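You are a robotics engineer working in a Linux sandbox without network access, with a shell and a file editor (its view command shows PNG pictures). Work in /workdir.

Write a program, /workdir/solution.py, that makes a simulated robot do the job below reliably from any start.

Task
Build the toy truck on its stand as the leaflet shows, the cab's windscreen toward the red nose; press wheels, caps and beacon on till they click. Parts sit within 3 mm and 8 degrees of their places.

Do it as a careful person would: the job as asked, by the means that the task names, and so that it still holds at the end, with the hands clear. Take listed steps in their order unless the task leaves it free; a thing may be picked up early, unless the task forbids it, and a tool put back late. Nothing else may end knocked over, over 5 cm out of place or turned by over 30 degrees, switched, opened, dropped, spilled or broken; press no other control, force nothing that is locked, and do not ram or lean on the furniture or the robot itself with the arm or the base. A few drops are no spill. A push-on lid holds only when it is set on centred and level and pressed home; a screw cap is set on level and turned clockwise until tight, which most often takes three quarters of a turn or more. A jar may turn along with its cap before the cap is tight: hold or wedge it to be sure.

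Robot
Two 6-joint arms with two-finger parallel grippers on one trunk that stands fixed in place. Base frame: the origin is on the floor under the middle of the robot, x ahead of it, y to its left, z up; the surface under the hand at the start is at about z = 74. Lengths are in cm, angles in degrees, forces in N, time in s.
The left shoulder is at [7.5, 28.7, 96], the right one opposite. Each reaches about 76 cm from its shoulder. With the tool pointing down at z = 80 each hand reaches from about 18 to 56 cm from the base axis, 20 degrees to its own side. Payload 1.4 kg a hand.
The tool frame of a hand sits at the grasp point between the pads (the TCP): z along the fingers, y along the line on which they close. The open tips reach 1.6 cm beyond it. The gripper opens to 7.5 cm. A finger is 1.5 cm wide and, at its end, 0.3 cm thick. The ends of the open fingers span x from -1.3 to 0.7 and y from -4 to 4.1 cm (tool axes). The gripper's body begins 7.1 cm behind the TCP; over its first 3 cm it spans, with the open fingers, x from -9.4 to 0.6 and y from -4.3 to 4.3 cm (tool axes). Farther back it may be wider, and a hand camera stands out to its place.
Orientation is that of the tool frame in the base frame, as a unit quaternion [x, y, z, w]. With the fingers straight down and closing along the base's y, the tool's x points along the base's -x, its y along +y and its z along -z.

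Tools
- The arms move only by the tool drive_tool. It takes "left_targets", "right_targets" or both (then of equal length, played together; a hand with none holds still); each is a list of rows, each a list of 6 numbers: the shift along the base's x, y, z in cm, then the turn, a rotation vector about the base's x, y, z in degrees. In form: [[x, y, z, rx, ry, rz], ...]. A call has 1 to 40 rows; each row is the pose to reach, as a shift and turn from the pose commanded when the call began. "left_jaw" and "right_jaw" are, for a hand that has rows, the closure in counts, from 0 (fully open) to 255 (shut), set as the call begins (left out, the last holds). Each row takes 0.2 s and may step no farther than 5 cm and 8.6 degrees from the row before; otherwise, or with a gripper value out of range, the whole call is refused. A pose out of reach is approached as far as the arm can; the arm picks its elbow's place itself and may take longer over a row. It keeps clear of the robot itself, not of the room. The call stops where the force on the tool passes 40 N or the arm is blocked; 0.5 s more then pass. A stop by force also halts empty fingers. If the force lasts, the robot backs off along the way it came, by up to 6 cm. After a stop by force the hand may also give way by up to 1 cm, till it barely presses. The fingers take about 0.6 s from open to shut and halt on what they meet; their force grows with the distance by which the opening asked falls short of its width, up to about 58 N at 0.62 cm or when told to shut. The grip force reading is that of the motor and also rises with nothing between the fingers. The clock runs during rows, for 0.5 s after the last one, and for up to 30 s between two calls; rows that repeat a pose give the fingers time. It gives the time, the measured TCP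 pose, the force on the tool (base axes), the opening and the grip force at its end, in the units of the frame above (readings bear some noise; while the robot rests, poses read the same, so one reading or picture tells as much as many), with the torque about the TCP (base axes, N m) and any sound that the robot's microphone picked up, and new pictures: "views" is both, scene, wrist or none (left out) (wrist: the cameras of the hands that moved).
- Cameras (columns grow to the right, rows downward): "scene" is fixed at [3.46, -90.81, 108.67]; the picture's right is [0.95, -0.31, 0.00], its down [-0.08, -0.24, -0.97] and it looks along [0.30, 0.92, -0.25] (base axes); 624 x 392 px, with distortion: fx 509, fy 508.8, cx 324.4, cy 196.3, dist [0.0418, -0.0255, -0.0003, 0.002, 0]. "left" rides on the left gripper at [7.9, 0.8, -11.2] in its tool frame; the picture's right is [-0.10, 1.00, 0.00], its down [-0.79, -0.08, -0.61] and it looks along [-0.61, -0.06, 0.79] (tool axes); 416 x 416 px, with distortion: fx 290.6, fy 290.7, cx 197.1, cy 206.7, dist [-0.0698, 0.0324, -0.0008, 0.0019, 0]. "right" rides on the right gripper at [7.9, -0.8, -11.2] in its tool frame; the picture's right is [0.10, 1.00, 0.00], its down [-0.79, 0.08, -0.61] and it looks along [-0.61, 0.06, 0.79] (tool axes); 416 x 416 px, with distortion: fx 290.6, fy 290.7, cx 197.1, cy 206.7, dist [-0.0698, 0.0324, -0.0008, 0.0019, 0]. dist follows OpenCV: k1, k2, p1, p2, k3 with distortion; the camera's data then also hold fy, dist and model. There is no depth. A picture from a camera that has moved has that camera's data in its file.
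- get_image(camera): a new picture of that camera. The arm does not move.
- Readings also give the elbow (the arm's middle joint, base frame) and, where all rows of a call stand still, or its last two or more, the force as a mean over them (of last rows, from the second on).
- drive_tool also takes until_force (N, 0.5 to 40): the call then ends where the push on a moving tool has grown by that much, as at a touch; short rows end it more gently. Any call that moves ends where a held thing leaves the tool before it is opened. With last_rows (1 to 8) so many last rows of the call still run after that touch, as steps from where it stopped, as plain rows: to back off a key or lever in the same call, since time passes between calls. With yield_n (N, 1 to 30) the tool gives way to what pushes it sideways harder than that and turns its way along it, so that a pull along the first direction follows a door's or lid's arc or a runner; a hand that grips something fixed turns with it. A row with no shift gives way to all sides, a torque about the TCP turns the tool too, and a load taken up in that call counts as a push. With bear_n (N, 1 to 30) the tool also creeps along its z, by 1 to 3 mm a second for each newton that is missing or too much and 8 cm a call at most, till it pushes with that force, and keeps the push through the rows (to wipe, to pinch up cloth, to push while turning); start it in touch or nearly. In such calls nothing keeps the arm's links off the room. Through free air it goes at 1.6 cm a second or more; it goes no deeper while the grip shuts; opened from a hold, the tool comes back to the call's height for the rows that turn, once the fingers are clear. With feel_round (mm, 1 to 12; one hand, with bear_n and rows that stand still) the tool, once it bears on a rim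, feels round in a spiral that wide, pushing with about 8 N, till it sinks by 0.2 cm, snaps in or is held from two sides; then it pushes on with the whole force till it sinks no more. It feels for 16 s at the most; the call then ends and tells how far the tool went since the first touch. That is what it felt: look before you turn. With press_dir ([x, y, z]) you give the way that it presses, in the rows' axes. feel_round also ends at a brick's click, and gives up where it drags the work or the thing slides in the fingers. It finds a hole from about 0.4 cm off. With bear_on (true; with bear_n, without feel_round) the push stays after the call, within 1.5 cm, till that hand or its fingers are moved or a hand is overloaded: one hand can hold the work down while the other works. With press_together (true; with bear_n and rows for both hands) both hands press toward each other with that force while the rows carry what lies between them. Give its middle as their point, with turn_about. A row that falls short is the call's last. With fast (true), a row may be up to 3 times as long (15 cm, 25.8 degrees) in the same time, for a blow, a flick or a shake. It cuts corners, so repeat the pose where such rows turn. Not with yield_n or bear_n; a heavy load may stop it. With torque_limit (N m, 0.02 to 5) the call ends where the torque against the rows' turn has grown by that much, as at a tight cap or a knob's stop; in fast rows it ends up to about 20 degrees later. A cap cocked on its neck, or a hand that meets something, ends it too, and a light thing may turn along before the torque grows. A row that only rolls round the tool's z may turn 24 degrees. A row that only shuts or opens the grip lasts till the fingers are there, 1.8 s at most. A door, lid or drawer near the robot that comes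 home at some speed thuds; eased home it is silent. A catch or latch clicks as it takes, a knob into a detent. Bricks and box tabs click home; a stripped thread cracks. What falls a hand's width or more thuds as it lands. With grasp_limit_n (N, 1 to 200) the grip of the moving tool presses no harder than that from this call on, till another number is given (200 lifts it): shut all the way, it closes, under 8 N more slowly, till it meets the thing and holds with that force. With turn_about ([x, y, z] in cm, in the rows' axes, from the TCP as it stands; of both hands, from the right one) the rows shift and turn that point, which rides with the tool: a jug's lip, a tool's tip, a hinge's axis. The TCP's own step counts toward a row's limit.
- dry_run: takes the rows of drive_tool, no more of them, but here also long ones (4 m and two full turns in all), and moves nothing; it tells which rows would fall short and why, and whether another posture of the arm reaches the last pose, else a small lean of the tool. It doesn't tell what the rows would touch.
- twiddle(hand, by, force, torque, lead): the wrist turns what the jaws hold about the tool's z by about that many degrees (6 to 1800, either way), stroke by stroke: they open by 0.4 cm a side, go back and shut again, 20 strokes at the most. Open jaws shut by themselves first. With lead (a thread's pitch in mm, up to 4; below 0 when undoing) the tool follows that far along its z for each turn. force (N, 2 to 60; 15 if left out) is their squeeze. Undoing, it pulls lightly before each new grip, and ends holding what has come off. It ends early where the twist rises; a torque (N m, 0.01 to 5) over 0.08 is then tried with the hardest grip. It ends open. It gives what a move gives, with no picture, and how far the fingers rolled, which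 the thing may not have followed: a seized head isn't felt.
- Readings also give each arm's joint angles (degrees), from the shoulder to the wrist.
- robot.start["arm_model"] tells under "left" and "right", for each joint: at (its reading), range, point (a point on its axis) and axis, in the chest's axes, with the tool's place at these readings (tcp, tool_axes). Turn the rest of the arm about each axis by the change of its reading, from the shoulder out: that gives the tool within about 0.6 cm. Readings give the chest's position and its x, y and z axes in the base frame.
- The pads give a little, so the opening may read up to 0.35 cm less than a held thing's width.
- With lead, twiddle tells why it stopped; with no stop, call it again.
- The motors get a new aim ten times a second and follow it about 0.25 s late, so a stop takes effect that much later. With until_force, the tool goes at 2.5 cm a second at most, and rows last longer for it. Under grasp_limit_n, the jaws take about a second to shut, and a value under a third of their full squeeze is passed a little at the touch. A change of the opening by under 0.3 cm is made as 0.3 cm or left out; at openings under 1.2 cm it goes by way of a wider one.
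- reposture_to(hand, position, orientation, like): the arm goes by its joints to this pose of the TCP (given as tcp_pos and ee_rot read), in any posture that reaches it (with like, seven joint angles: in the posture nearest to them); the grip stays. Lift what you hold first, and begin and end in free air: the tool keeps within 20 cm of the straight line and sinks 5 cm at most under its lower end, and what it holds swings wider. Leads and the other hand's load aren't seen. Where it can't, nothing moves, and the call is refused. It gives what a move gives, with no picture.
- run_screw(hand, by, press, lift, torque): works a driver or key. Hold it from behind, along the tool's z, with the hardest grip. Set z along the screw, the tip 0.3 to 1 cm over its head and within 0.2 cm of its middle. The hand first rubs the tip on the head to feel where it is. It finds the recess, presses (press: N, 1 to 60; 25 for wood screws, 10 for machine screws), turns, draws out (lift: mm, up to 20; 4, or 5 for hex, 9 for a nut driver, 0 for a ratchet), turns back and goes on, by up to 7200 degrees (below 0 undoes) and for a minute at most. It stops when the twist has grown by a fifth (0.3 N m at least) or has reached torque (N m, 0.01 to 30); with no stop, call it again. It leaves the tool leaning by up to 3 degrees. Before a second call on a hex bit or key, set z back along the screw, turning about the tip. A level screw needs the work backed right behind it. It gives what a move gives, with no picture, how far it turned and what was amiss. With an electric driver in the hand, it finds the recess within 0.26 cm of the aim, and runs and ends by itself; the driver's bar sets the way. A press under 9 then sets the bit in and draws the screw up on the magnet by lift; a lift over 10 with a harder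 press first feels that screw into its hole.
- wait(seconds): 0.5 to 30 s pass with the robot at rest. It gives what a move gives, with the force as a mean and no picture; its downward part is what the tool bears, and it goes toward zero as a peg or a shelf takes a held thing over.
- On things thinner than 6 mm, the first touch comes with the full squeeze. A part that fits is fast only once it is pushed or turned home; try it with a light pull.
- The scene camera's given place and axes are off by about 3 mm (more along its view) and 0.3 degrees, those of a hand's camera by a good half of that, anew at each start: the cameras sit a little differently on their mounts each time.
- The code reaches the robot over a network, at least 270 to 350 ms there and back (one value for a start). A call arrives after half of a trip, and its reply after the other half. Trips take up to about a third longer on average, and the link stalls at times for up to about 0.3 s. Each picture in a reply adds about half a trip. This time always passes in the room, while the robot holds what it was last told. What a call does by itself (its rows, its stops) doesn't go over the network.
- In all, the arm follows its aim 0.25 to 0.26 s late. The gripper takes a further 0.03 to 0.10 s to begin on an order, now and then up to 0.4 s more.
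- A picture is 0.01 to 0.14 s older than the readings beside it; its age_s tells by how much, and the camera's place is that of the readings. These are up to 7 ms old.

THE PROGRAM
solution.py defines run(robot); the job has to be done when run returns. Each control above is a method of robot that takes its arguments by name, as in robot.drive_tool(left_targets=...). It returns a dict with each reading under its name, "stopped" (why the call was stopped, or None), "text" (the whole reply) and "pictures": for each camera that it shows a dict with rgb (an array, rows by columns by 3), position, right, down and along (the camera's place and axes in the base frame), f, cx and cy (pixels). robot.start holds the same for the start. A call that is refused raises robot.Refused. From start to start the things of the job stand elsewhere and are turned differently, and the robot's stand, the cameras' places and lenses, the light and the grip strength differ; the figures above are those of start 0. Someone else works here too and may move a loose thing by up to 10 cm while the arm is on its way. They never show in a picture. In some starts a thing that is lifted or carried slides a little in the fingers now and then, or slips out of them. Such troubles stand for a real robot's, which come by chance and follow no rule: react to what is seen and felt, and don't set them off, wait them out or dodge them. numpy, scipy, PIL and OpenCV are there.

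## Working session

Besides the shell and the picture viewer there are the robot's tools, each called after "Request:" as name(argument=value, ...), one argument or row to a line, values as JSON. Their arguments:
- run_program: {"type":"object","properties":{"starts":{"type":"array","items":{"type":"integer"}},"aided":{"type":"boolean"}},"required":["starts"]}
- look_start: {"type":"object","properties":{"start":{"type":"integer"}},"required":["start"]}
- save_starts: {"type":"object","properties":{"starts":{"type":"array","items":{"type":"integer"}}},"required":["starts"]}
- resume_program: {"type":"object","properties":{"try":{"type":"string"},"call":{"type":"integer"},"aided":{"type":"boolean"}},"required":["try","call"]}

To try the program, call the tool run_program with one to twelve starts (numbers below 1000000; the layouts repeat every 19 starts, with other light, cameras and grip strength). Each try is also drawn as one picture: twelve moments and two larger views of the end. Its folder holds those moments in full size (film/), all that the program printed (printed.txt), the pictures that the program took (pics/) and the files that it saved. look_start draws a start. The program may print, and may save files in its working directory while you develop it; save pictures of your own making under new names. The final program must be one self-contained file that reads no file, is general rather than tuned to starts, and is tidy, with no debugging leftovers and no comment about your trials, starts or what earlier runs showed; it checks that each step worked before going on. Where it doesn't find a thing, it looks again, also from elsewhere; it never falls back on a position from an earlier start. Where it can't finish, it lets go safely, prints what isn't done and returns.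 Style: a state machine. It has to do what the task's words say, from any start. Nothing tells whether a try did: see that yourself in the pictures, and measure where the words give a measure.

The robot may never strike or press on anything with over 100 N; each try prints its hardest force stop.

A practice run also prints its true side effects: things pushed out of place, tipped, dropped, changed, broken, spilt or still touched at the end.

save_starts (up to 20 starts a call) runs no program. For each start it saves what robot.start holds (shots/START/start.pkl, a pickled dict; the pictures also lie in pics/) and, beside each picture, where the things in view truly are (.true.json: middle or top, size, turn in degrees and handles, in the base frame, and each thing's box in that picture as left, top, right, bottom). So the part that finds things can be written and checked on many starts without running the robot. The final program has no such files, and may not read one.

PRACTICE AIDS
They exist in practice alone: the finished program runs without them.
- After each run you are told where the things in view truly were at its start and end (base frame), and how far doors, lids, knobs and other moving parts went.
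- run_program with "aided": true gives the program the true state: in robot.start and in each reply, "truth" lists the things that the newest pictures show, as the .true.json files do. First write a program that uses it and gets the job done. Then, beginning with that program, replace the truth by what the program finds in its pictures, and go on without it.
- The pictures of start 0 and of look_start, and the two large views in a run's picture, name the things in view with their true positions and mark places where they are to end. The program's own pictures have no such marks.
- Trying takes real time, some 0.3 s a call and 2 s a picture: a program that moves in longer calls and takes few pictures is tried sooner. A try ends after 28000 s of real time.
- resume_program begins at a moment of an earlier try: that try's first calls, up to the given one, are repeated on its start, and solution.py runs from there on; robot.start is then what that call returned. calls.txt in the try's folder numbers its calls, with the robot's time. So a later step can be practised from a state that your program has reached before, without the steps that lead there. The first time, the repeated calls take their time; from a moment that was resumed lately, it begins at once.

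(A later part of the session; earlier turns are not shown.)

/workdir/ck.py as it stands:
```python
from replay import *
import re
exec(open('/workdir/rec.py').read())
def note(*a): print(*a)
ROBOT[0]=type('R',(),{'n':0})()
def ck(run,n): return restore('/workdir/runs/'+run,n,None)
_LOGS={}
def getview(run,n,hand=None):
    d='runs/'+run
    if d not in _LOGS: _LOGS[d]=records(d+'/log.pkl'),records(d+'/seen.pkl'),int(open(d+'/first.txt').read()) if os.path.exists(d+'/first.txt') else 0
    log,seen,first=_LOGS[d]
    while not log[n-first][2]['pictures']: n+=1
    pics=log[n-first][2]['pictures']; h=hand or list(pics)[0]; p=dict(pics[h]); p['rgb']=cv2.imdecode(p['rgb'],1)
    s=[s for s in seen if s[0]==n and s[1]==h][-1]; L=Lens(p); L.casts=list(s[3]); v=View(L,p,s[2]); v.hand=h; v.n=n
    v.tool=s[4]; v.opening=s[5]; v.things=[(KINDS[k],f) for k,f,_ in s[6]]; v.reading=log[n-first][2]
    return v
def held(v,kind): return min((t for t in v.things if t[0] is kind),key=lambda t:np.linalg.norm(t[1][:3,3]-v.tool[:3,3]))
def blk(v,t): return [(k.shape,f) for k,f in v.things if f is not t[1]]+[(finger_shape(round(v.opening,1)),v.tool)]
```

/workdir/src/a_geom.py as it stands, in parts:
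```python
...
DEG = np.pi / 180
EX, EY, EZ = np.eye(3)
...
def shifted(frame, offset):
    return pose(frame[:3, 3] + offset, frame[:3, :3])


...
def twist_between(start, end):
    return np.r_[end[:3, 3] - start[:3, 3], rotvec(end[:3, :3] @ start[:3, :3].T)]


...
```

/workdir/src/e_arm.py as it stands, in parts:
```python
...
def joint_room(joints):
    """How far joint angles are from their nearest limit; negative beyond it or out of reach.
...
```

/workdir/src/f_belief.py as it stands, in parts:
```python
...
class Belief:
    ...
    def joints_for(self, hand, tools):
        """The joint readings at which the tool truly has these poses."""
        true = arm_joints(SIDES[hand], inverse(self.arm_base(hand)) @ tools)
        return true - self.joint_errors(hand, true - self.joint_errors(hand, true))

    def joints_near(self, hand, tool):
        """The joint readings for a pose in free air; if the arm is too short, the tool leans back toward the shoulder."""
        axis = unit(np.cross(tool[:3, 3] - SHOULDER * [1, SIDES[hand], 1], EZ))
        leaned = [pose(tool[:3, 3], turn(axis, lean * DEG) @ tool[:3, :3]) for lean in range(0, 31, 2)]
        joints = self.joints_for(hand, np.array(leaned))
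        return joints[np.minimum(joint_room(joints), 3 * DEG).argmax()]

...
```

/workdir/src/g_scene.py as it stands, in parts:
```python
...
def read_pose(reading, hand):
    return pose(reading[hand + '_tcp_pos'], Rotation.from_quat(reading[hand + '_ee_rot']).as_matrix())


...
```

Request:
run_program(
  starts=[0,1,2,3,5,6,7,8,9,12,14,18],
  aided=true,
)

```text
start 0: the program ran to its end; ended at 2003 s after 769 calls; force stops 2, the hardest at 42 N; side effects: none; picture: runs/017_start0/film.png
truly, at the start (base frame, cm): drive motor middle [36.8, 27.0, 76.7], turned -163.0 degrees; drive motor middle [45.0, 12.2, 76.7], turned 100.0 degrees; drive motor middle [55.2, 33.3, 75.6], turned 73.0 degrees; drive motor middle [50.2, 14.5, 76.7], turned -85.0 degrees; spacer middle [21.6, -25.3, 74.6], turned 93.0 degrees; spacer middle [23.7, -21.1, 76.2], turned 123.0 degrees; spacer middle [41.7, -39.2, 75.1], turned 164.0 degrees; spacer middle [42.7, -28.6, 76.2], turned -95.0 degrees; truck deck middle [29.0, -3.5, 76.6], turned -91.0 degrees; truck cab middle [48.2, -35.5, 77.3], turned 166.0 degrees; battery pack middle [31.9, -18.9, 75.9], turned 12.0 degrees; bottle cap wheel middle [26.7, 21.5, 75.9], turned -105.0 degrees; bottle cap wheel middle [24.2, 11.0, 75.9], turned 102.0 degrees; bottle cap wheel middle [36.5, 34.7, 74.8], turned -60.0 degrees; bottle cap wheel middle [35.8, 16.0, 75.9], turned -90.0 degrees; post cap middle [55.7, -9.7, 74.9], turned 34.0 degrees
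truly, at the end (base frame, cm): drive motor middle [46.3, 0.7, 78.2], turned -90.0 degrees; drive motor middle [46.3, -7.6, 78.2], turned 90.0 degrees; drive motor middle [39.7, 0.7, 78.2], turned -90.0 degrees; drive motor middle [39.7, -7.6, 78.2], turned 90.0 degrees; spacer middle [41.2, 4.9, 78.2], turned -145.0 degrees; spacer middle [44.9, -11.8, 78.2], turned -104.0 degrees; spacer middle [41.1, -11.8, 78.2], turned -149.0 degrees; truck deck middle [43.0, -3.4, 79.9], turned -90.0 degrees; truck cab middle [48.2, -35.4, 77.3], turned 166.0 degrees; battery pack middle [31.9, -18.9, 75.9], turned 12.0 degrees; bottle cap wheel middle [38.2, -9.6, 78.2], turned 90.0 degrees; bottle cap wheel middle [47.8, -9.6, 78.2], turned 90.0 degrees; bottle cap wheel middle [38.2, 2.8, 78.2], turned 90.0 degrees; bottle cap wheel middle [47.8, 2.8, 78.2], turned -90.0 degrees; post cap middle [55.7, -9.7, 74.9], turned 34.0 degrees; post cap middle [41.2, -11.8, 80.6], turned 126.0 degrees
Setback: the wheel does not go in.
Setback: the spacer does not go in.
Setback: the right hand cannot reach that far.
Setback: the cap does not sit in its place.
Setback: the cap does not line up with its place.
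Setback: the cap does not line up with its place.
Setback: the cap does not line up with its place.
Setback: the cap does not line up with its place.
Setback: the cap does not line up with its place.
Setback: the cap does not line up with its place.
Setback: the right hand was held up.
Setback: the cap is not to be seen clearly.
Not done: 3 of 4, cap.
Not done: 1 of 1, battery.
Not done: 1 of 1, cab.
Not done: 1 of 1, beacon.
calls 769 real 2248 cpu 270

start 1: the program ran to its end; ended at 1438 s after 536 calls; force stops 3, the hardest at 48 N; side effects: truck chassis tipped; picture: runs/017_start1/film.png
truly, at the start (base frame, cm): drive motor middle [60.1, 17.6, 75.6], turned 81.0 degrees; drive motor middle [32.1, 23.6, 75.1], turned 180.0 degrees; drive motor middle [50.2, 22.8, 75.6], turned 157.0 degrees; drive motor middle [46.7, 2.0, 76.7], turned 19.0 degrees; spacer middle [34.4, -29.2, 76.2], turned -18.0 degrees; spacer middle [27.2, -14.7, 74.6], turned -96.0 degrees; spacer middle [36.4, -49.8, 75.1], turned -151.0 degrees; spacer middle [44.4, -49.8, 75.1], turned -138.0 degrees; truck deck middle [34.0, -13.5, 76.6], turned -91.0 degrees; truck cab middle [28.8, -31.9, 77.3], turned 14.0 degrees; battery pack middle [54.8, -30.8, 75.9], turned -90.0 degrees; bottle cap wheel middle [30.5, 15.8, 75.9], turned -144.0 degrees; bottle cap wheel middle [29.2, 8.0, 75.9], turned -18.0 degrees; bottle cap wheel middle [40.0, 18.4, 75.9], turned 14.0 degrees; bottle cap wheel middle [39.3, 7.9, 75.9], turned -15.0 degrees; post cap middle [54.1, -35.5, 75.8], turned 173.0 degrees
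truly, at the end (base frame, cm): drive motor middle [58.1, -30.0, 76.2], turned -94.0 degrees; drive motor middle [47.3, -34.6, 76.7], turned 101.0 degrees; drive motor middle [40.6, -34.7, 76.7], turned 32.0 degrees; drive motor middle [59.7, -34.2, 76.1], turned 63.0 degrees; spacer middle [48.0, -26.4, 75.8], turned 15.0 degrees; spacer middle [53.1, -29.5, 92.1], turned 24.0 degrees; spacer middle [26.9, -48.7, 74.6], turned -3.0 degrees; spacer middle [51.9, -26.1, 75.8], turned -161.0 degrees; truck deck middle [34.0, -13.5, 76.6], turned -91.0 degrees; truck cab middle [28.8, -31.9, 77.3], turned 14.0 degrees; battery pack middle [54.5, -31.9, 75.9], turned -100.0 degrees; bottle cap wheel middle [59.8, -28.1, 76.2], turned -94.0 degrees; bottle cap wheel middle [60.1, -36.7, 76.1], turned -118.0 degrees; bottle cap wheel middle [38.9, -35.8, 78.2], turned 117.0 degrees; bottle cap wheel middle [49.0, -36.3, 77.3], turned 12.0 degrees; post cap middle [54.1, -35.5, 75.8], turned 173.0 degrees
Setback: the motor does not go in.
Setback: the motor does not line up with its place.
Setback: the motor does not line up with its place.
Setback: the motor does not go in.
Setback: the spacer does not go in.
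Setback: a move was refused (row 1 steps farther than a row can; nothing moved).
Setback: a move was refused (row 1 steps farther than a row can; nothing moved).
Setback: a move was refused (row 1 steps farther than a row can; nothing moved).
Setback: the right hand was held up on its way.
Setback: a move was refused (row 1 steps farther than a row can; nothing moved).
Setback: a move was refused (row 1 steps farther than a row can; nothing moved).
Setback: a move was refused (row 1 steps farther than a row can; nothing moved).
Setback: a move was refused (row 1 steps farther than a row can; nothing moved).
Setback: a move was refused (row 1 steps farther than a row can; nothing moved).
Setback: a move was refused (row 1 steps farther than a row can; nothing moved).
Setback: a move was refused (row 1 steps farther than a row can; nothing moved).
Setback: a move was refused (row 1 steps farther than a row can; nothing moved).
Setback: a move was refused (row 1 steps farther than a row can; nothing moved).
Setback: a move was refused (row 1 steps farther than a row can; nothing moved).
Not done: 1 of 4, spacer.
Not done: 1 of 1, deck.
Not done: 4 of 4, cap.
Not done: 1 of 1, battery.
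Not done: 1 of 1, cab.
Not done: 1 of 1, beacon.
calls 522 real 1673 cpu 193

start 2: the program ran to its end; ended at 2641 s after 900 calls; force stops 1, the hardest at 42 N; side effects: none; picture: runs/017_start2/film.png
truly, at the start (base frame, cm): drive motor middle [40.5, 22.4, 76.7], turned -156.0 degrees; drive motor middle [38.9, 9.5, 76.7], turned -94.0 degrees; drive motor middle [49.5, 22.6, 76.4], turned -17.0 degrees; drive motor middle [45.5, 7.1, 76.7], turned 49.0 degrees; spacer middle [24.8, -29.3, 76.2], turned 28.0 degrees; spacer middle [20.4, -34.1, 76.2], turned -113.0 degrees; spacer middle [39.2, -42.3, 76.2], turned -151.0 degrees; truck deck middle [24.0, -8.5, 76.6], turned -91.0 degrees; truck cab middle [32.6, -28.9, 77.3], turned -172.0 degrees; battery pack middle [44.0, -32.0, 75.9], turned -84.0 degrees; bottle cap wheel middle [23.9, 28.3, 74.8], turned -140.0 degrees; bottle cap wheel middle [22.3, 6.4, 75.9], turned -166.0 degrees; bottle cap wheel middle [34.0, 28.9, 74.8], turned -85.0 degrees; bottle cap wheel middle [30.8, 11.0, 75.9], turned -90.0 degrees; post cap middle [21.9, -21.7, 75.8], turned -155.0 degrees; post cap middle [39.1, -25.8, 75.8], turned 131.0 degrees
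truly, at the end (base frame, cm): drive motor middle [34.7, -12.7, 78.2], turned 90.0 degrees; drive motor middle [41.3, -4.4, 78.2], turned -91.0 degrees; drive motor middle [34.8, -4.4, 78.2], turned -90.0 degrees; spacer middle [40.0, -0.2, 78.2], turned -9.0 degrees; spacer middle [36.2, -0.1, 78.2], turned 151.0 degrees; spacer middle [39.8, -16.9, 78.2], turned 118.0 degrees; spacer middle [36.0, -16.9, 78.2], turned 112.0 degrees; truck deck middle [38.0, -8.5, 79.9], turned -90.0 degrees; truck cab middle [32.6, -28.9, 77.3], turned -172.0 degrees; battery pack middle [44.0, -32.0, 75.9], turned -84.0 degrees; bottle cap wheel middle [33.2, -14.7, 78.2], turned 90.0 degrees; bottle cap wheel middle [42.9, -2.4, 78.2], turned -91.0 degrees; bottle cap wheel middle [42.8, -14.8, 78.2], turned -91.0 degrees; bottle cap wheel middle [33.3, -2.3, 78.2], turned -88.0 degrees; post cap middle [36.2, -0.1, 80.5], turned 170.0 degrees; post cap middle [39.9, -17.0, 80.5], turned 84.0 degrees
Setback: the right hand was held up.
Setback: no clear way for the left hand.
Setback: the spacer does not go in.
Setback: the cap does not sit in its place.
Setback: the cap is not to be seen clearly.
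Setback: the cap does not sit in its place.
Setback: the cap does not sit in its place.
Setback: the cap does not line up with its place.
Setback: the cap does not line up with its place.
Setback: the cap does not line up with its place.
Setback: the cap does not go in.
Setback: the right hand cannot reach that far.
Setback: the cap does not line up with its place.
^^^^^^^^^^^^^^^^^^
  File "solution.py", line 1760, in play
    self.take(self.robot.drive_tool(**arguments))
              ~~~~~~~~~~~~~~~~~~~~~^^^^^^^^^^^^^
  File "solution.py", line 2739, in call
    if s.n>=s.limit or os.path.exists('/workdir/STOP'): raise RuntimeError('dev limit')
                                                        ^^^^^^^^^^^^^^^^^^^^^^^^^^^^^^^
RuntimeError: dev limit

calls 900 real 2746 cpu 309

start 3: the program ran to its end; ended at 2566 s after 854 calls; force stops 0; side effects: none; picture: runs/017_start3/film.png
truly, at the start (base frame, cm): drive motor middle [46.8, 33.3, 76.7], turned 156.0 degrees; drive motor middle [45.2, 17.8, 76.7], turned -173.0 degrees; drive motor middle [41.0, 39.1, 75.6], turned 28.0 degrees; drive motor middle [29.1, 20.9, 76.7], turned -98.0 degrees; spacer middle [44.9, -23.4, 76.2], turned -4.0 degrees; spacer middle [43.7, -19.7, 76.2], turned -149.0 degrees; spacer middle [33.0, -34.2, 75.1], turned 130.0 degrees; spacer middle [25.7, -29.5, 76.2], turned -63.0 degrees; truck deck middle [24.0, 1.5, 76.6], turned -91.0 degrees; truck cab middle [33.0, -19.7, 77.3], turned 115.0 degrees; battery pack middle [47.9, -11.1, 75.9], turned -66.0 degrees; bottle cap wheel middle [24.2, 38.6, 74.8], turned 0.0 degrees; bottle cap wheel middle [22.4, 16.2, 75.9], turned 75.0 degrees; bottle cap wheel middle [31.1, 34.4, 75.9],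 turned -70.0 degrees; bottle cap wheel middle [21.1, 31.4, 75.9], turned -26.0 degrees; post cap middle [36.0, -14.0, 75.8], turned 86.0 degrees
truly, at the end (base frame, cm): drive motor middle [41.2, -2.7, 78.2], turned 90.0 degrees; drive motor middle [34.6, -2.6, 78.2], turned 90.0 degrees; drive motor middle [34.7, 5.7, 78.2], turned -91.0 degrees; spacer middle [36.0, -6.9, 78.2], turned 123.0 degrees; spacer middle [39.7, -6.9, 78.2], turned 49.0 degrees; truck deck middle [38.0, 1.5, 79.9], turned -90.0 degrees; truck cab middle [33.0, -19.7, 77.3], turned 115.0 degrees; battery pack middle [47.9, -11.1, 75.9], turned -66.0 degrees; bottle cap wheel middle [33.3, 7.8, 78.2], turned 89.0 degrees; bottle cap wheel middle [33.1, -4.7, 78.2], turned 91.0 degrees; bottle cap wheel middle [42.8, 7.7, 78.2], turned -91.0 degrees; bottle cap wheel middle [42.7, -4.8, 78.2], turned 90.0 degrees; post cap middle [39.8, -6.9, 80.5], turned 146.0 degrees; post cap middle [40.0, 9.9, 80.5], turned -16.0 degrees; post cap middle [36.0, -6.9, 80.5], turned 63.0 degrees; post cap middle [36.2, 9.9, 80.5], turned 132.0 degrees
Setback: the motor is not to be seen clearly.
Setback: the motor does not go in.
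Setback: the cap does not sit in its place.
Setback: the cap does not line up with its place.
Setback: the cap does not line up with its place.
Setback: the right hand was held up on its way.
Setback: the cap does not sit in its place.
Setback: the cap does not line up with its place.
Setback: the cap does not line up with its place.
Setback: the cap does not line up with its place.
Setback: the cap does not line up with its place.
Setback: the cap does not line up with its place.
Not done: 2 of 4, cap.
Not done: 1 of 1, battery.
Not done: 1 of 1, cab.
Not done: 1 of 1, beacon.
calls 854 real 2576 cpu 331

start 5: the program ran to its end; ended at 338 s after 126 calls; force stops 0; side effects: none; picture: runs/017_start5/film.png
truly, at the start (base frame, cm): drive motor middle [49.8, 39.8, 75.6], turned -157.0 degrees; drive motor middle [46.6, 16.1, 76.7], turned -176.0 degrees; drive motor middle [40.2, 32.9, 76.7], turned -107.0 degrees; drive motor middle [60.3, 19.3, 76.7], turned 64.0 degrees; spacer middle [38.0, 13.9, 76.2], turned -69.0 degrees; spacer middle [35.6, -11.5, 76.2], turned 48.0 degrees; spacer middle [34.2, -29.1, 76.2], turned -142.0 degrees; spacer middle [38.8, -32.3, 76.2], turned 31.0 degrees; truck deck middle [39.0, 1.5, 76.6], turned -91.0 degrees; truck cab middle [51.7, -18.6, 77.3], turned -174.0 degrees; battery pack middle [44.9, -19.2, 75.9], turned 36.0 degrees; bottle cap wheel middle [33.0, 32.8, 75.7], turned 123.0 degrees; bottle cap wheel middle [35.1, 23.4, 75.9], turned -72.0 degrees; bottle cap wheel middle [49.6, 30.2, 75.9], turned -7.0 degrees; bottle cap wheel middle [45.8, 21.0, 75.9], turned -90.0 degrees; post cap middle [35.4, -19.6, 75.8], turned -67.0 degrees
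truly, at the end (base frame, cm): drive motor middle [49.8, 39.8, 75.6], turned -157.0 degrees; drive motor middle [56.3, 5.7, 78.2], turned -90.0 degrees; drive motor middle [40.2, 32.9, 76.7], turned -107.0 degrees; drive motor middle [49.7, 5.7, 78.2], turned -90.0 degrees; spacer middle [38.0, 13.9, 76.2], turned -69.0 degrees; spacer middle [35.6, -11.5, 76.2], turned 48.0 degrees; spacer middle [34.2, -29.1, 76.2], turned -142.0 degrees; spacer middle [38.8, -32.3, 76.2], turned 31.0 degrees; truck deck middle [39.0, 1.5, 76.6], turned -91.0 degrees; truck cab middle [51.7, -18.6, 77.3], turned -174.0 degrees; battery pack middle [44.9, -19.2, 75.9], turned 36.0 degrees; bottle cap wheel middle [33.0, 32.8, 75.7], turned 123.0 degrees; bottle cap wheel middle [35.1, 23.4, 75.9], turned -72.0 degrees; bottle cap wheel middle [49.6, 30.2, 75.9], turned -7.0 degrees; bottle cap wheel middle [45.8, 21.0, 75.9], turned -90.0 degrees; post cap middle [35.4, -19.6, 75.8], turned -67.0 degrees
Setback: a move was refused (row 4 steps farther than a row can; nothing moved).
Setback: a move was refused (row 4 steps farther than a row can; nothing moved).
Setback: a move was refused (row 4 steps farther than a row can; nothing moved).
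Setback: a move was refused (row 4 steps farther than a row can; nothing moved).
Setback: a move was refused (row 4 steps farther than a row can; nothing moved).
Setback: a move was refused (row 4 steps farther than a row can; nothing moved).
Setback: a move was refused (row 4 steps farther than a row can; nothing moved).
Setback: a move was refused (row 4 steps farther than a row can; nothing moved).
Setback: a move was refused (row 4 steps farther than a row can; nothing moved).
Setback: a move was refused (row 4 steps farther than a row can; nothing moved).
Setback: a move was refused (row 4 steps farther than a row can; nothing moved).
Setback: a move was refused (row 4 steps farther than a row can; nothing moved).
Setback: a move was refused (row 4 steps farther than a row can; nothing moved).
Setback: a move was refused (row 4 steps farther than a row can; nothing moved).
Setback: a move was refused (row 4 steps farther than a row can; nothing moved).
Not done: 3 of 4, motor.
Not done: 4 of 4, wheel.
Not done: 4 of 4, spacer.
Not done: 1 of 1, deck.
Not done: 4 of 4, cap.
Not done: 1 of 1, battery.
Not done: 1 of 1, cab.
Not done: 1 of 1, beacon.
calls 111 real 406 cpu 51

start 6: the program ran to its end; ended at 2126 s after 761 calls; force stops 0; side effects: none; picture: runs/017_start6/film.png
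truly, at the start (base frame, cm): drive motor middle [63.1, 34.0, 76.7], turned -5.0 degrees; drive motor middle [57.8, 27.6, 76.7], turned 163.0 degrees; drive motor middle [60.5, 42.6, 76.2], turned 88.0 degrees; drive motor middle [37.5, 25.9, 76.7], turned 143.0 degrees; spacer middle [56.0, -11.4, 76.2], turned -157.0 degrees; spacer middle [34.7, -12.5, 76.2], turned 102.0 degrees; spacer middle [47.6, -27.3, 76.2], turned 14.0 degrees; spacer middle [40.2, -26.5, 76.2], turned -155.0 degrees; truck deck middle [39.0, 6.5, 76.6], turned -91.0 degrees; truck cab middle [48.8, -12.2, 77.3], turned -178.0 degrees; battery pack middle [59.0, -17.0, 75.9], turned -84.0 degrees; bottle cap wheel middle [37.3, 36.5, 75.9], turned 12.0 degrees; bottle cap wheel middle [38.4, 42.6, 74.8], turned 174.0 degrees; bottle cap wheel middle [47.3, 39.8, 75.9], turned -134.0 degrees; bottle cap wheel middle [45.8, 26.0, 75.9], turned -90.0 degrees; post cap middle [31.4, -15.5, 74.7], turned -73.0 degrees
truly, at the end (base frame, cm): drive motor middle [56.3, 10.7, 78.2], turned -90.0 degrees; drive motor middle [49.8, 2.5, 78.2], turned 90.0 degrees; drive motor middle [56.4, 2.4, 78.2], turned 89.0 degrees; drive motor middle [49.7, 10.8, 78.2], turned -91.0 degrees; spacer middle [51.2, -1.8, 78.2], turned 1.0 degrees; spacer middle [54.9, -1.8, 78.2], turned -133.0 degrees; truck deck middle [53.1, 6.6, 79.9], turned -90.0 degrees; truck cab middle [48.8, -12.2, 77.3], turned -178.0 degrees; battery pack middle [59.1, -16.4, 75.9], turned -86.0 degrees; bottle cap wheel middle [48.3, 0.4, 78.2], turned 90.0 degrees; bottle cap wheel middle [57.8, 0.3, 78.2], turned 89.0 degrees; bottle cap wheel middle [57.8, 12.7, 78.2], turned -90.0 degrees; bottle cap wheel middle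 [48.3, 12.9, 78.2], turned 89.0 degrees; post cap middle [51.1, -1.8, 80.5], turned -117.0 degrees; post cap middle [32.7, -26.1, 74.6], turned 92.0 degrees; post cap middle [53.8, -28.5, 74.7], turned 170.0 degrees
Setback: the motor does not line up with its place.
Setback: the motor does not go in.
Setback: the motor does not go in.
Setback: the wheel does not go in.
Setback: no way to take the cap.
Setback: the cap does not sit in its place.
Setback: the cap is not to be seen clearly.
Setback: no way to take the cap.
Setback: the cap is not to be seen clearly.
Setback: the cap does not line up with its place.
Setback: the cap does not line up with its place.
Setback: the cap does not line up with its place.
Setback: the cap does not line up with its place.
Setback: no way to take the cap.
Setback: no way to take the cap.
Setback: no way to take the cap.
Not done: 4 of 4, cap.
Not done: 1 of 1, battery.
Not done: 1 of 1, cab.
Not done: 1 of 1, beacon.
calls 761 real 2275 cpu 283

start 7: the program ran to its end; ended at 1069 s after 411 calls; force stops 0; side effects: none; picture: runs/017_start7/film.png
truly, at the start (base frame, cm): drive motor middle [44.8, 28.2, 76.7], turned -83.0 degrees; drive motor middle [37.5, 16.3, 76.7], turned -147.0 degrees; drive motor middle [26.3, 38.8, 75.6], turned 91.0 degrees; drive motor middle [45.2, 19.5, 76.7], turned -85.0 degrees; spacer middle [30.9, -15.2, 76.2], turned 141.0 degrees; spacer middle [32.1, -33.2, 75.1], turned -65.0 degrees; spacer middle [20.8, -33.9, 75.1], turned 102.0 degrees; truck deck middle [24.0, 1.5, 76.6], turned -91.0 degrees; truck cab middle [36.5, -16.5, 77.3], turned -174.0 degrees; battery pack middle [44.9, -16.2, 75.9], turned -89.0 degrees; bottle cap wheel middle [18.7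, 35.2, 75.9], turned 147.0 degrees; bottle cap wheel middle [20.8, 18.3, 75.9], turned -107.0 degrees; bottle cap wheel middle [38.3, 38.8, 74.8], turned -149.0 degrees; bottle cap wheel middle [38.6, 27.0, 75.9], turned -28.0 degrees; post cap middle [33.5, -21.5, 75.8], turned -132.0 degrees; post cap middle [40.6, -16.3, 75.8], turned 179.0 degrees
truly, at the end (base frame, cm): drive motor middle [44.8, 28.2, 76.7], turned -83.0 degrees; drive motor middle [41.3, 5.6, 78.2], turned -91.0 degrees; drive motor middle [26.3, 38.8, 75.6], turned 91.0 degrees; drive motor middle [34.6, -2.7, 78.4], turned 89.0 degrees; spacer middle [30.9, -15.2, 76.2], turned 141.0 degrees; spacer middle [32.1, -33.2, 75.1], turned -65.0 degrees; spacer middle [20.8, -33.9, 75.1], turned 102.0 degrees; truck deck middle [24.0, 1.5, 76.6], turned -91.0 degrees; truck cab middle [36.5, -16.5, 77.3], turned -174.0 degrees; battery pack middle [44.9, -16.2, 75.9], turned -89.0 degrees; bottle cap wheel middle [18.7, 35.2, 75.9], turned 147.0 degrees; bottle cap wheel middle [20.8, 18.3, 75.9], turned -107.0 degrees; bottle cap wheel middle [38.3, 38.8, 74.8], turned -149.0 degrees; bottle cap wheel middle [38.6, 27.0, 75.9], turned -28.0 degrees; post cap middle [33.5, -21.5, 75.8], turned -132.0 degrees; post cap middle [40.6, -16.3, 75.8], turned 179.0 degrees
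Setback: the motor does not line up with its place.
Setback: the motor does not line up with its place.
Setback: the motor does not go in.
Setback: the motor does not go in.
Setback: the motor does not go in.
Setback: the motor does not go in.
Setback: the motor does not go in.
Setback: the motor does not line up with its place.
Setback: the motor does not go in.
Not done: 3 of 4, motor.
Not done: 4 of 4, wheel.
Not done: 4 of 4, spacer.
Not done: 1 of 1, deck.
Not done: 4 of 4, cap.
Not done: 1 of 1, battery.
Not done: 1 of 1, cab.
Not done: 1 of 1, beacon.
calls 411 real 1458 cpu 161

start 8: the program ran to its end; ended at 2227 s after 854 calls; force stops 2, the hardest at 41 N; side effects: none; picture: runs/017_start8/film.png
truly, at the start (base frame, cm): drive motor middle [50.2, 34.7, 75.6], turned 13.0 degrees; drive motor middle [29.7, 15.4, 76.7], turned 148.0 degrees; drive motor middle [40.5, 26.0, 76.7], turned 78.0 degrees; drive motor middle [55.2, 14.5, 76.7], turned -85.0 degrees; spacer middle [54.0, -35.5, 76.2], turned 113.0 degrees; spacer middle [32.4, -19.8, 76.2], turned -67.0 degrees; spacer middle [38.2, -40.1, 75.1], turned 164.0 degrees; spacer middle [47.3, -26.8, 76.2], turned 53.0 degrees; truck deck middle [34.0, -3.5, 76.6], turned -91.0 degrees; truck cab middle [53.5, -20.1, 77.3], turned 89.0 degrees; battery pack middle [42.5, -22.8, 75.9], turned -104.0 degrees; bottle cap wheel middle [33.7, 31.3, 75.6], turned -45.0 degrees; bottle cap wheel middle [30.0, 22.2, 75.9], turned -78.0 degrees; bottle cap wheel middle [60.7, 30.7, 74.8], turned -169.0 degrees; bottle cap wheel middle [42.9, 15.7, 75.9], turned 4.0 degrees; post cap middle [36.3, -23.4, 75.8], turned 31.0 degrees
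truly, at the end (base frame, cm): drive motor middle [44.8, 0.7, 78.2], turned -92.0 degrees; drive motor middle [44.5, -7.5, 78.2], turned 88.0 degrees; drive motor middle [51.1, -7.7, 78.2], turned 88.0 degrees; drive motor middle [51.4, 0.5, 78.2], turned -92.0 degrees; spacer middle [45.8, -11.8, 78.2], turned 106.0 degrees; spacer middle [49.6, -11.9, 78.2], turned 163.0 degrees; spacer middle [46.4, 4.9, 78.2], turned 131.0 degrees; truck deck middle [48.0, -3.4, 79.9], turned -92.0 degrees; truck cab middle [53.5, -20.1, 77.3], turned 89.0 degrees; battery pack middle [42.5, -22.8, 75.9], turned -104.0 degrees; bottle cap wheel middle [43.4, 2.9, 78.2], turned 88.0 degrees; bottle cap wheel middle [53.0, 2.5, 78.2], turned -92.0 degrees; bottle cap wheel middle [43.0, -9.5, 78.2], turned 88.0 degrees; bottle cap wheel middle [52.5, -9.8, 78.2], turned -92.0 degrees; post cap middle [45.8, -11.8, 80.5], turned 162.0 degrees; post cap middle [49.6, -11.9, 80.5], turned -164.0 degrees
Setback: the spacer does not go in.
Setback: the spacer does not go in.
Setback: the cap does not sit in its place.
Setback: the cap is not to be seen clearly.
Setback: the cap does not line up with its place.
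Setback: the cap does not sit in its place.
Setback: the cap does not line up with its place.
Setback: the cap does not line up with its place.
Setback: the cap does not line up with its place.
Setback: the cap does not line up with its place.
Setback: the cap does not line up with its place.
Setback: the cap does not line up with its place.
Setback: the cap does not line up with its place.
Setback: the cap does not go in.
Not done: 4 of 4, cap.
Not done: 1 of 1, battery.
Not done: 1 of 1, cab.
Not done: 1 of 1, beacon.
calls 854 real 2824 cpu 322

start 9: the program ran to its end; ended at 640 s after 170 calls; force stops 0; side effects: none; picture: runs/017_start9/film.png
truly, at the start (base frame, cm): drive motor middle [61.8, 45.1, 75.6], turned 111.0 degrees; drive motor middle [58.8, 24.5, 76.7], turned -94.0 degrees; drive motor middle [50.0, 43.5, 76.0], turned 135.0 degrees; drive motor middle [66.1, 28.2, 76.7], turned 9.0 degrees; spacer middle [58.8, -10.3, 76.2], turned 51.0 degrees; spacer middle [49.8, -12.3, 76.2], turned 60.0 degrees; spacer middle [52.0, -33.0, 75.1], turned 11.0 degrees; spacer middle [51.3, -27.1, 76.2], turned 30.0 degrees; truck deck middle [44.0, 6.5, 76.6], turned -91.0 degrees; truck cab middle [64.6, -21.4, 77.3], turned -67.0 degrees; battery pack middle [64.1, -11.1, 75.9], turned 157.0 degrees; bottle cap wheel middle [51.3, 27.2, 75.9], turned 180.0 degrees; bottle cap wheel middle [42.5, 27.7, 75.9], turned 38.0 degrees; bottle cap wheel middle [50.8, 35.0, 75.9], turned -90.0 degrees; bottle cap wheel middle [57.6, 32.8, 75.9], turned 112.0 degrees; post cap middle [54.1, -12.3, 75.8], turned 120.0 degrees
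truly, at the end (base frame, cm): drive motor middle [54.8, 10.7, 78.2], turned -90.0 degrees; drive motor middle [61.3, 10.7, 78.2], turned -90.0 degrees; drive motor middle [50.0, 43.5, 76.0], turned 136.0 degrees; drive motor middle [54.8, 2.4, 78.2], turned 90.0 degrees; spacer middle [58.8, -10.3, 76.2], turned 51.0 degrees; spacer middle [49.8, -12.3, 76.2], turned 60.0 degrees; spacer middle [52.0, -33.0, 75.1], turned 11.0 degrees; spacer middle [51.3, -27.1, 76.2], turned 30.0 degrees; truck deck middle [44.0, 6.5, 76.6], turned -91.0 degrees; truck cab middle [64.6, -21.4, 77.3], turned -67.0 degrees; battery pack middle [64.1, -11.1, 75.9], turned 157.0 degrees; bottle cap wheel middle [51.3, 27.2, 75.9], turned 180.0 degrees; bottle cap wheel middle [42.5, 27.7, 75.9], turned 38.0 degrees; bottle cap wheel middle [50.8, 35.0, 75.9], turned -90.0 degrees; bottle cap wheel middle [57.6, 32.8, 75.9], turned 112.0 degrees; post cap middle [54.1, -12.3, 75.8], turned 120.0 degrees
Setback: the motor is not to be seen clearly.
Setback: no way to take the motor.
Setback: no way to take the motor.
Setback: no way to take the motor.
Setback: no way to take the motor.
Setback: no way to take the motor.
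Setback: no way to take the motor.
Setback: no way to take the motor.
Setback: no way to take the motor.
Setback: no way to take the motor.
Setback: no way to take the motor.
Setback: no way to take the motor.
Not done: 1 of 4, motor.
Not done: 4 of 4, wheel.
Not done: 4 of 4, spacer.
Not done: 1 of 1, deck.
Not done: 4 of 4, cap.
Not done: 1 of 1, battery.
Not done: 1 of 1, cab.
Not done: 1 of 1, beacon.
calls 170 real 821 cpu 209

start 12: the program ran to its end; ended at 730 s after 198 calls; force stops 0; side effects: none; picture: runs/017_start12/film.png
truly, at the start (base frame, cm): drive motor middle [60.3, 25.2, 75.6], turned 100.0 degrees; drive motor middle [31.7, 31.7, 75.6], turned -3.0 degrees; drive motor middle [50.0, 24.1, 76.7], turned -164.0 degrees; drive motor middle [55.8, 13.2, 76.7], turned 40.0 degrees; spacer middle [30.3, 8.2, 76.2], turned 134.0 degrees; spacer middle [54.8, -33.3, 76.2], turned 133.0 degrees; spacer middle [29.4, -42.4, 75.1], turned 133.0 degrees; spacer middle [41.5, -38.3, 75.1], turned 106.0 degrees; truck deck middle [34.0, -3.5, 76.6], turned -91.0 degrees; truck cab middle [50.3, -25.8, 77.3], turned 158.0 degrees; battery pack middle [54.7, -19.0, 75.9], turned 132.0 degrees; bottle cap wheel middle [32.9, 23.2, 75.9], turned -52.0 degrees; bottle cap wheel middle [29.2, 14.7, 75.9], turned -31.0 degrees; bottle cap wheel middle [49.9, 33.3, 74.8], turned 168.0 degrees; bottle cap wheel middle [40.7, 13.1, 75.9], turned -179.0 degrees; post cap middle [41.1, -19.1, 75.8], turned 28.0 degrees
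truly, at the end (base frame, cm): drive motor middle [52.0, 20.4, 76.2], turned 153.0 degrees; drive motor middle [51.4, -7.6, 78.2], turned 90.0 degrees; drive motor middle [44.7, -7.6, 78.2], turned 90.0 degrees; drive motor middle [44.8, 0.7, 78.2], turned -90.0 degrees; spacer middle [30.3, 8.2, 76.2], turned 134.0 degrees; spacer middle [54.8, -33.3, 76.2], turned 133.0 degrees; spacer middle [29.4, -42.4, 75.1], turned 133.0 degrees; spacer middle [41.5, -38.3, 75.1], turned 106.0 degrees; truck deck middle [34.0, -3.5, 76.6], turned -91.0 degrees; truck cab middle [50.3, -25.8, 77.3], turned 158.0 degrees; battery pack middle [54.7, -19.0, 75.9], turned 132.0 degrees; bottle cap wheel middle [32.9, 23.2, 75.9], turned -52.0 degrees; bottle cap wheel middle [29.2, 14.7, 75.9], turned -31.0 degrees; bottle cap wheel middle [49.9, 33.3, 74.8], turned 168.0 degrees; bottle cap wheel middle [40.7, 13.1, 75.9], turned -179.0 degrees; post cap middle [41.1, -19.1, 75.8], turned 28.0 degrees
Setback: a move was refused (row 1 steps farther than a row can; nothing moved).
Setback: the motor does not go in.
Setback: no way to take the motor.
Setback: no way to take the motor.
Setback: no way to take the motor.
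Setback: no way to take the motor.
Setback: no way to take the motor.
Setback: no way to take the motor.
Setback: no way to take the motor.
Setback: no way to take the motor.
Setback: no way to take the motor.
Setback: no way to take the motor.
Setback: no way to take the motor.
Setback: no way to take the motor.
Not done: 1 of 4, motor.
Not done: 4 of 4, wheel.
Not done: 4 of 4, spacer.
Not done: 1 of 1, deck.
Not done: 4 of 4, cap.
Not done: 1 of 1, battery.
Not done: 1 of 1, cab.
Not done: 1 of 1, beacon.
calls 197 real 1004 cpu 272

start 14: the program ran to its end; ended at 1342 s after 444 calls; force stops 2, the hardest at 40 N; side effects: none; picture: runs/017_start14/film.png
truly, at the start (base frame, cm): drive motor middle [46.0, 26.6, 76.4], turned 94.0 degrees; drive motor middle [47.2, 13.0, 76.7], turned -117.0 degrees; drive motor middle [54.3, 27.7, 76.2], turned 107.0 degrees; drive motor middle [55.8, 15.6, 76.7], turned -78.0 degrees; spacer middle [27.5, -33.6, 75.1], turned 2.0 degrees; spacer middle [53.0, -38.9, 76.2], turned 124.0 degrees; spacer middle [41.1, -44.3, 75.1], turned -42.0 degrees; spacer middle [37.9, -43.2, 75.1], turned 63.0 degrees; truck deck middle [34.0, -8.5, 76.6], turned -91.0 degrees; truck cab middle [40.9, -24.8, 77.3], turned -83.0 degrees; battery pack middle [54.0, -32.0, 75.9], turned -84.0 degrees; bottle cap wheel middle [29.6, 21.1, 75.9], turned 41.0 degrees; bottle cap wheel middle [30.7, 10.0, 75.9], turned 20.0 degrees; bottle cap wheel middle [36.6, 27.4, 75.4], turned 110.0 degrees; bottle cap wheel middle [40.7, 15.5, 75.9], turned -17.0 degrees; post cap middle [33.3, 3.4, 75.8], turned 110.0 degrees
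truly, at the end (base frame, cm): drive motor middle [51.2, -4.3, 78.2], turned -90.0 degrees; drive motor middle [44.6, -4.4, 78.2], turned -89.0 degrees; drive motor middle [44.6, -12.7, 78.2], turned 91.0 degrees; spacer middle [27.5, -33.6, 75.1], turned 2.0 degrees; spacer middle [53.0, -38.9, 76.2], turned 124.0 degrees; spacer middle [41.1, -44.3, 75.1], turned -42.0 degrees; spacer middle [37.9, -43.2, 75.1], turned 63.0 degrees; truck deck middle [34.0, -8.5, 76.6], turned -91.0 degrees; truck cab middle [40.9, -24.8, 77.3], turned -83.0 degrees; battery pack middle [54.0, -32.0, 75.9], turned -84.0 degrees; bottle cap wheel middle [52.7, -2.2, 78.2], turned -90.0 degrees; bottle cap wheel middle [43.0, -2.3, 78.2], turned -89.0 degrees; bottle cap wheel middle [43.2, -14.8, 78.2], turned 91.0 degrees; post cap middle [33.3, 3.4, 75.8], turned 110.0 degrees; post cap middle [35.7, -27.2, 75.8], turned 11.0 degrees; post cap middle [49.2, -40.7, 75.8], turned 135.0 degrees
Setback: the right hand was held up.
Setback: the wheel does not sit in its place.
Setback: the wheel is not to be seen clearly.
Setback: the wheel is not to be seen clearly.
Setback: the wheel is not to be seen clearly.
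Setback: the wheel is not to be seen clearly.
Setback: the wheel is not to be seen clearly.
Setback: the wheel is not to be seen clearly.
Setback: the wheel is not to be seen clearly.
Setback: the wheel is not to be seen clearly.
Setback: the wheel is not to be seen clearly.
Setback: the wheel is not to be seen clearly.
Setback: the wheel is not to be seen clearly.
Setback: the wheel is not to be seen clearly.
Not done: 1 of 4, wheel.
Not done: 4 of 4, spacer.
Not done: 1 of 1, deck.
Not done: 4 of 4, cap.
Not done: 1 of 1, battery.
Not done: 1 of 1, cab.
Not done: 1 of 1, beacon.
calls 444 real 1313 cpu 168

start 18: the program ran to its end; ended at 996 s after 310 calls; force stops 0; side effects: none; picture: runs/017_start18/film.png
truly, at the start (base frame, cm): drive motor middle [33.7, 29.5, 75.6], turned 28.0 degrees; drive motor middle [43.9, 9.5, 76.7], turned -94.0 degrees; drive motor middle [56.6, 19.0, 75.6], turned -54.0 degrees; drive motor middle [50.2, 9.5, 76.7], turned -85.0 degrees; spacer middle [53.4, -18.4, 76.2], turned -18.0 degrees; spacer middle [41.4, -31.8, 76.2], turned 21.0 degrees; spacer middle [23.9, -44.8, 75.1], turned -9.0 degrees; truck deck middle [29.0, -8.5, 76.6], turned -91.0 degrees; truck cab middle [39.5, -24.1, 77.3], turned 65.0 degrees; battery pack middle [28.4, -27.0, 75.9], turned -68.0 degrees; bottle cap wheel middle [27.8, 21.9, 75.9], turned 98.0 degrees; bottle cap wheel middle [38.4, 7.1, 75.9], turned 173.0 degrees; bottle cap wheel middle [49.1, 29.6, 74.8], turned 177.0 degrees; bottle cap wheel middle [37.9, 16.8, 75.9], turned 127.0 degrees; post cap middle [48.4, -27.5, 75.8], turned 3.0 degrees; post cap middle [41.9, -43.6, 74.7], turned -160.0 degrees
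truly, at the end (base frame, cm): drive motor middle [46.3, -12.7, 78.2], turned 91.0 degrees; drive motor middle [46.2, -4.4, 78.2], turned -90.0 degrees; drive motor middle [56.6, 19.0, 75.6], turned -54.0 degrees; drive motor middle [39.7, -12.7, 78.2], turned 91.0 degrees; spacer middle [53.4, -18.4, 76.2], turned -18.0 degrees; spacer middle [41.4, -31.8, 76.2], turned 21.0 degrees; spacer middle [23.9, -44.8, 75.1], turned -9.0 degrees; truck deck middle [29.0, -8.5, 76.6], turned -91.0 degrees; truck cab middle [39.5, -24.1, 77.3], turned 65.0 degrees; battery pack middle [28.4, -27.0, 75.9], turned -68.0 degrees; bottle cap wheel middle [27.8, 21.9, 75.9], turned 98.0 degrees; bottle cap wheel middle [38.4, 7.1, 75.9], turned 173.0 degrees; bottle cap wheel middle [49.1, 29.6, 74.8], turned 177.0 degrees; bottle cap wheel middle [31.0, 10.3, 75.9], turned 127.0 degrees; post cap middle [48.4, -27.5, 75.8], turned 3.0 degrees; post cap middle [41.9, -43.6, 74.7], turned -160.0 degrees
Setback: the left hand was held up on its way.
Not done: 1 of 4, motor.
Not done: 4 of 4, wheel.
Not done: 4 of 4, spacer.
Not done: 1 of 1, deck.
Not done: 4 of 4, cap.
Not done: 1 of 1, battery.
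Not done: 1 of 1, cab.
Not done: 1 of 1, beacon.
calls 310 real 872 cpu 106
```

```bash
cd /workdir; export OMP_NUM_THREADS=1 OPENBLAS_NUM_THREADS=1; for s in 1 5 12; do grep -m1 -B6 'refused' runs/017_start$s/notes.txt | cut -c1-150; echo; done; cat > t43.py <<'E'
from ck import *
job,state=ck('017_start5',max(int(os.path.basename(f)[:-4]) for f in glob.glob('runs/017_start5/ck/[0-9]*.pkl')))
h=job.hand; print(state,h,h.joints/DEG,h.lead/DEG,twist_between(h.command,read_pose(h.reading,h.name)))
tools=[shifted(h.tool,up*EZ) for up in np.arange(.35,2.9,.7)]
path=np.r_[h.joints_for(np.array(tools[:2])),[job.scene.belief.joints_near(h.name,t) for t in tools[2:]]]; print(path/DEG,joint_room(path)/DEG)
E
python3 t43.py
```

```text
  I   adv #509 off [-0.09 -0.15  3.66] ang 0.3 F [-2.  2. -2.] w 1.11 
  SETBACK @509 insert: the spacer does not go in
recover @509 spacer right
put_down @510 spacer right
  #511 drive_tool stop=stopped in row 9 (right hand): the arm was blocked; the commanded pose is now the measured one
  #511 r cha:3,8/3/1! sta:16,21/11/0! mot:2,17/1/0! mot:4,30/2/0! mot:6,23/1/1! mot:2,14/2/1! whe:0,0/0/0! whe:1,13/0/0! whe:0,2/0/0! spa:87,94/40/0 s
  SETBACK @511 put_down: a move was refused (row 1 steps farther than a row can; nothing moved)

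  #108 l cha:38,62/46/0 sta:66,94/29/2 mot:52,82/48/1 mot:56,79/47/0 dec:79,95/77/0 spa:83,100/61/0
  I   adv #108 off [0.2  0.06 0.25] ang [ 0.  -0.1  0.1] F [-2. -2.  2.] w 1.80 
  #109 l cha:38,62/46/0 sta:63,88/27/1 mot:51,80/47/1 mot:56,78/46/0 dec:78,93/77/0 spa:84,100/60/0
  I   adv #109 off [0.21 0.07 0.23] ang [-0.  -0.2  0.1] F [-2. -3.  4.] w 1.80 
release @109 motor left
  I in #109 off [0.21 0.07 0.23] ang [-0.  -0.2  0.1] F [-2. -3.  4.] w 1.80 
  SETBACK @110 release: a move was refused (row 4 steps farther than a row can; nothing moved)

  I jaws #92 6.18 
  #93 l mot:62,90/35/3
  #94 l mot:63,80/69/0
put_down @94 motor left
  #95 drive_tool stop=stopped in row 14 (left hand): the held thing left the tool; the commanded pose is now the measured one
  #95 l mot:3,8/3/1! whe:55,65/11/0
  SETBACK @95 put_down: a move was refused (row 1 steps farther than a row can; nothing moved)

finish left [ 24.91  60.83  52.98  69.56  92.79 115.64] [-0.    0.18 -0.1  -0.2  -0.18 -0.15] [ 0.04 -0.11  0.48 -0.   -0.    0.  ]
[[ 24.91  60.63  52.57  70.18  92.79 115.64]
 [ 24.9   60.25  51.67  71.45  92.79 115.64]
 [ 24.47  40.56  90.22  32.46  91.54 115.42]
 [ 24.46  39.86  89.66  33.71  91.54 115.42]] [2.36 2.36 2.58 2.58]
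```

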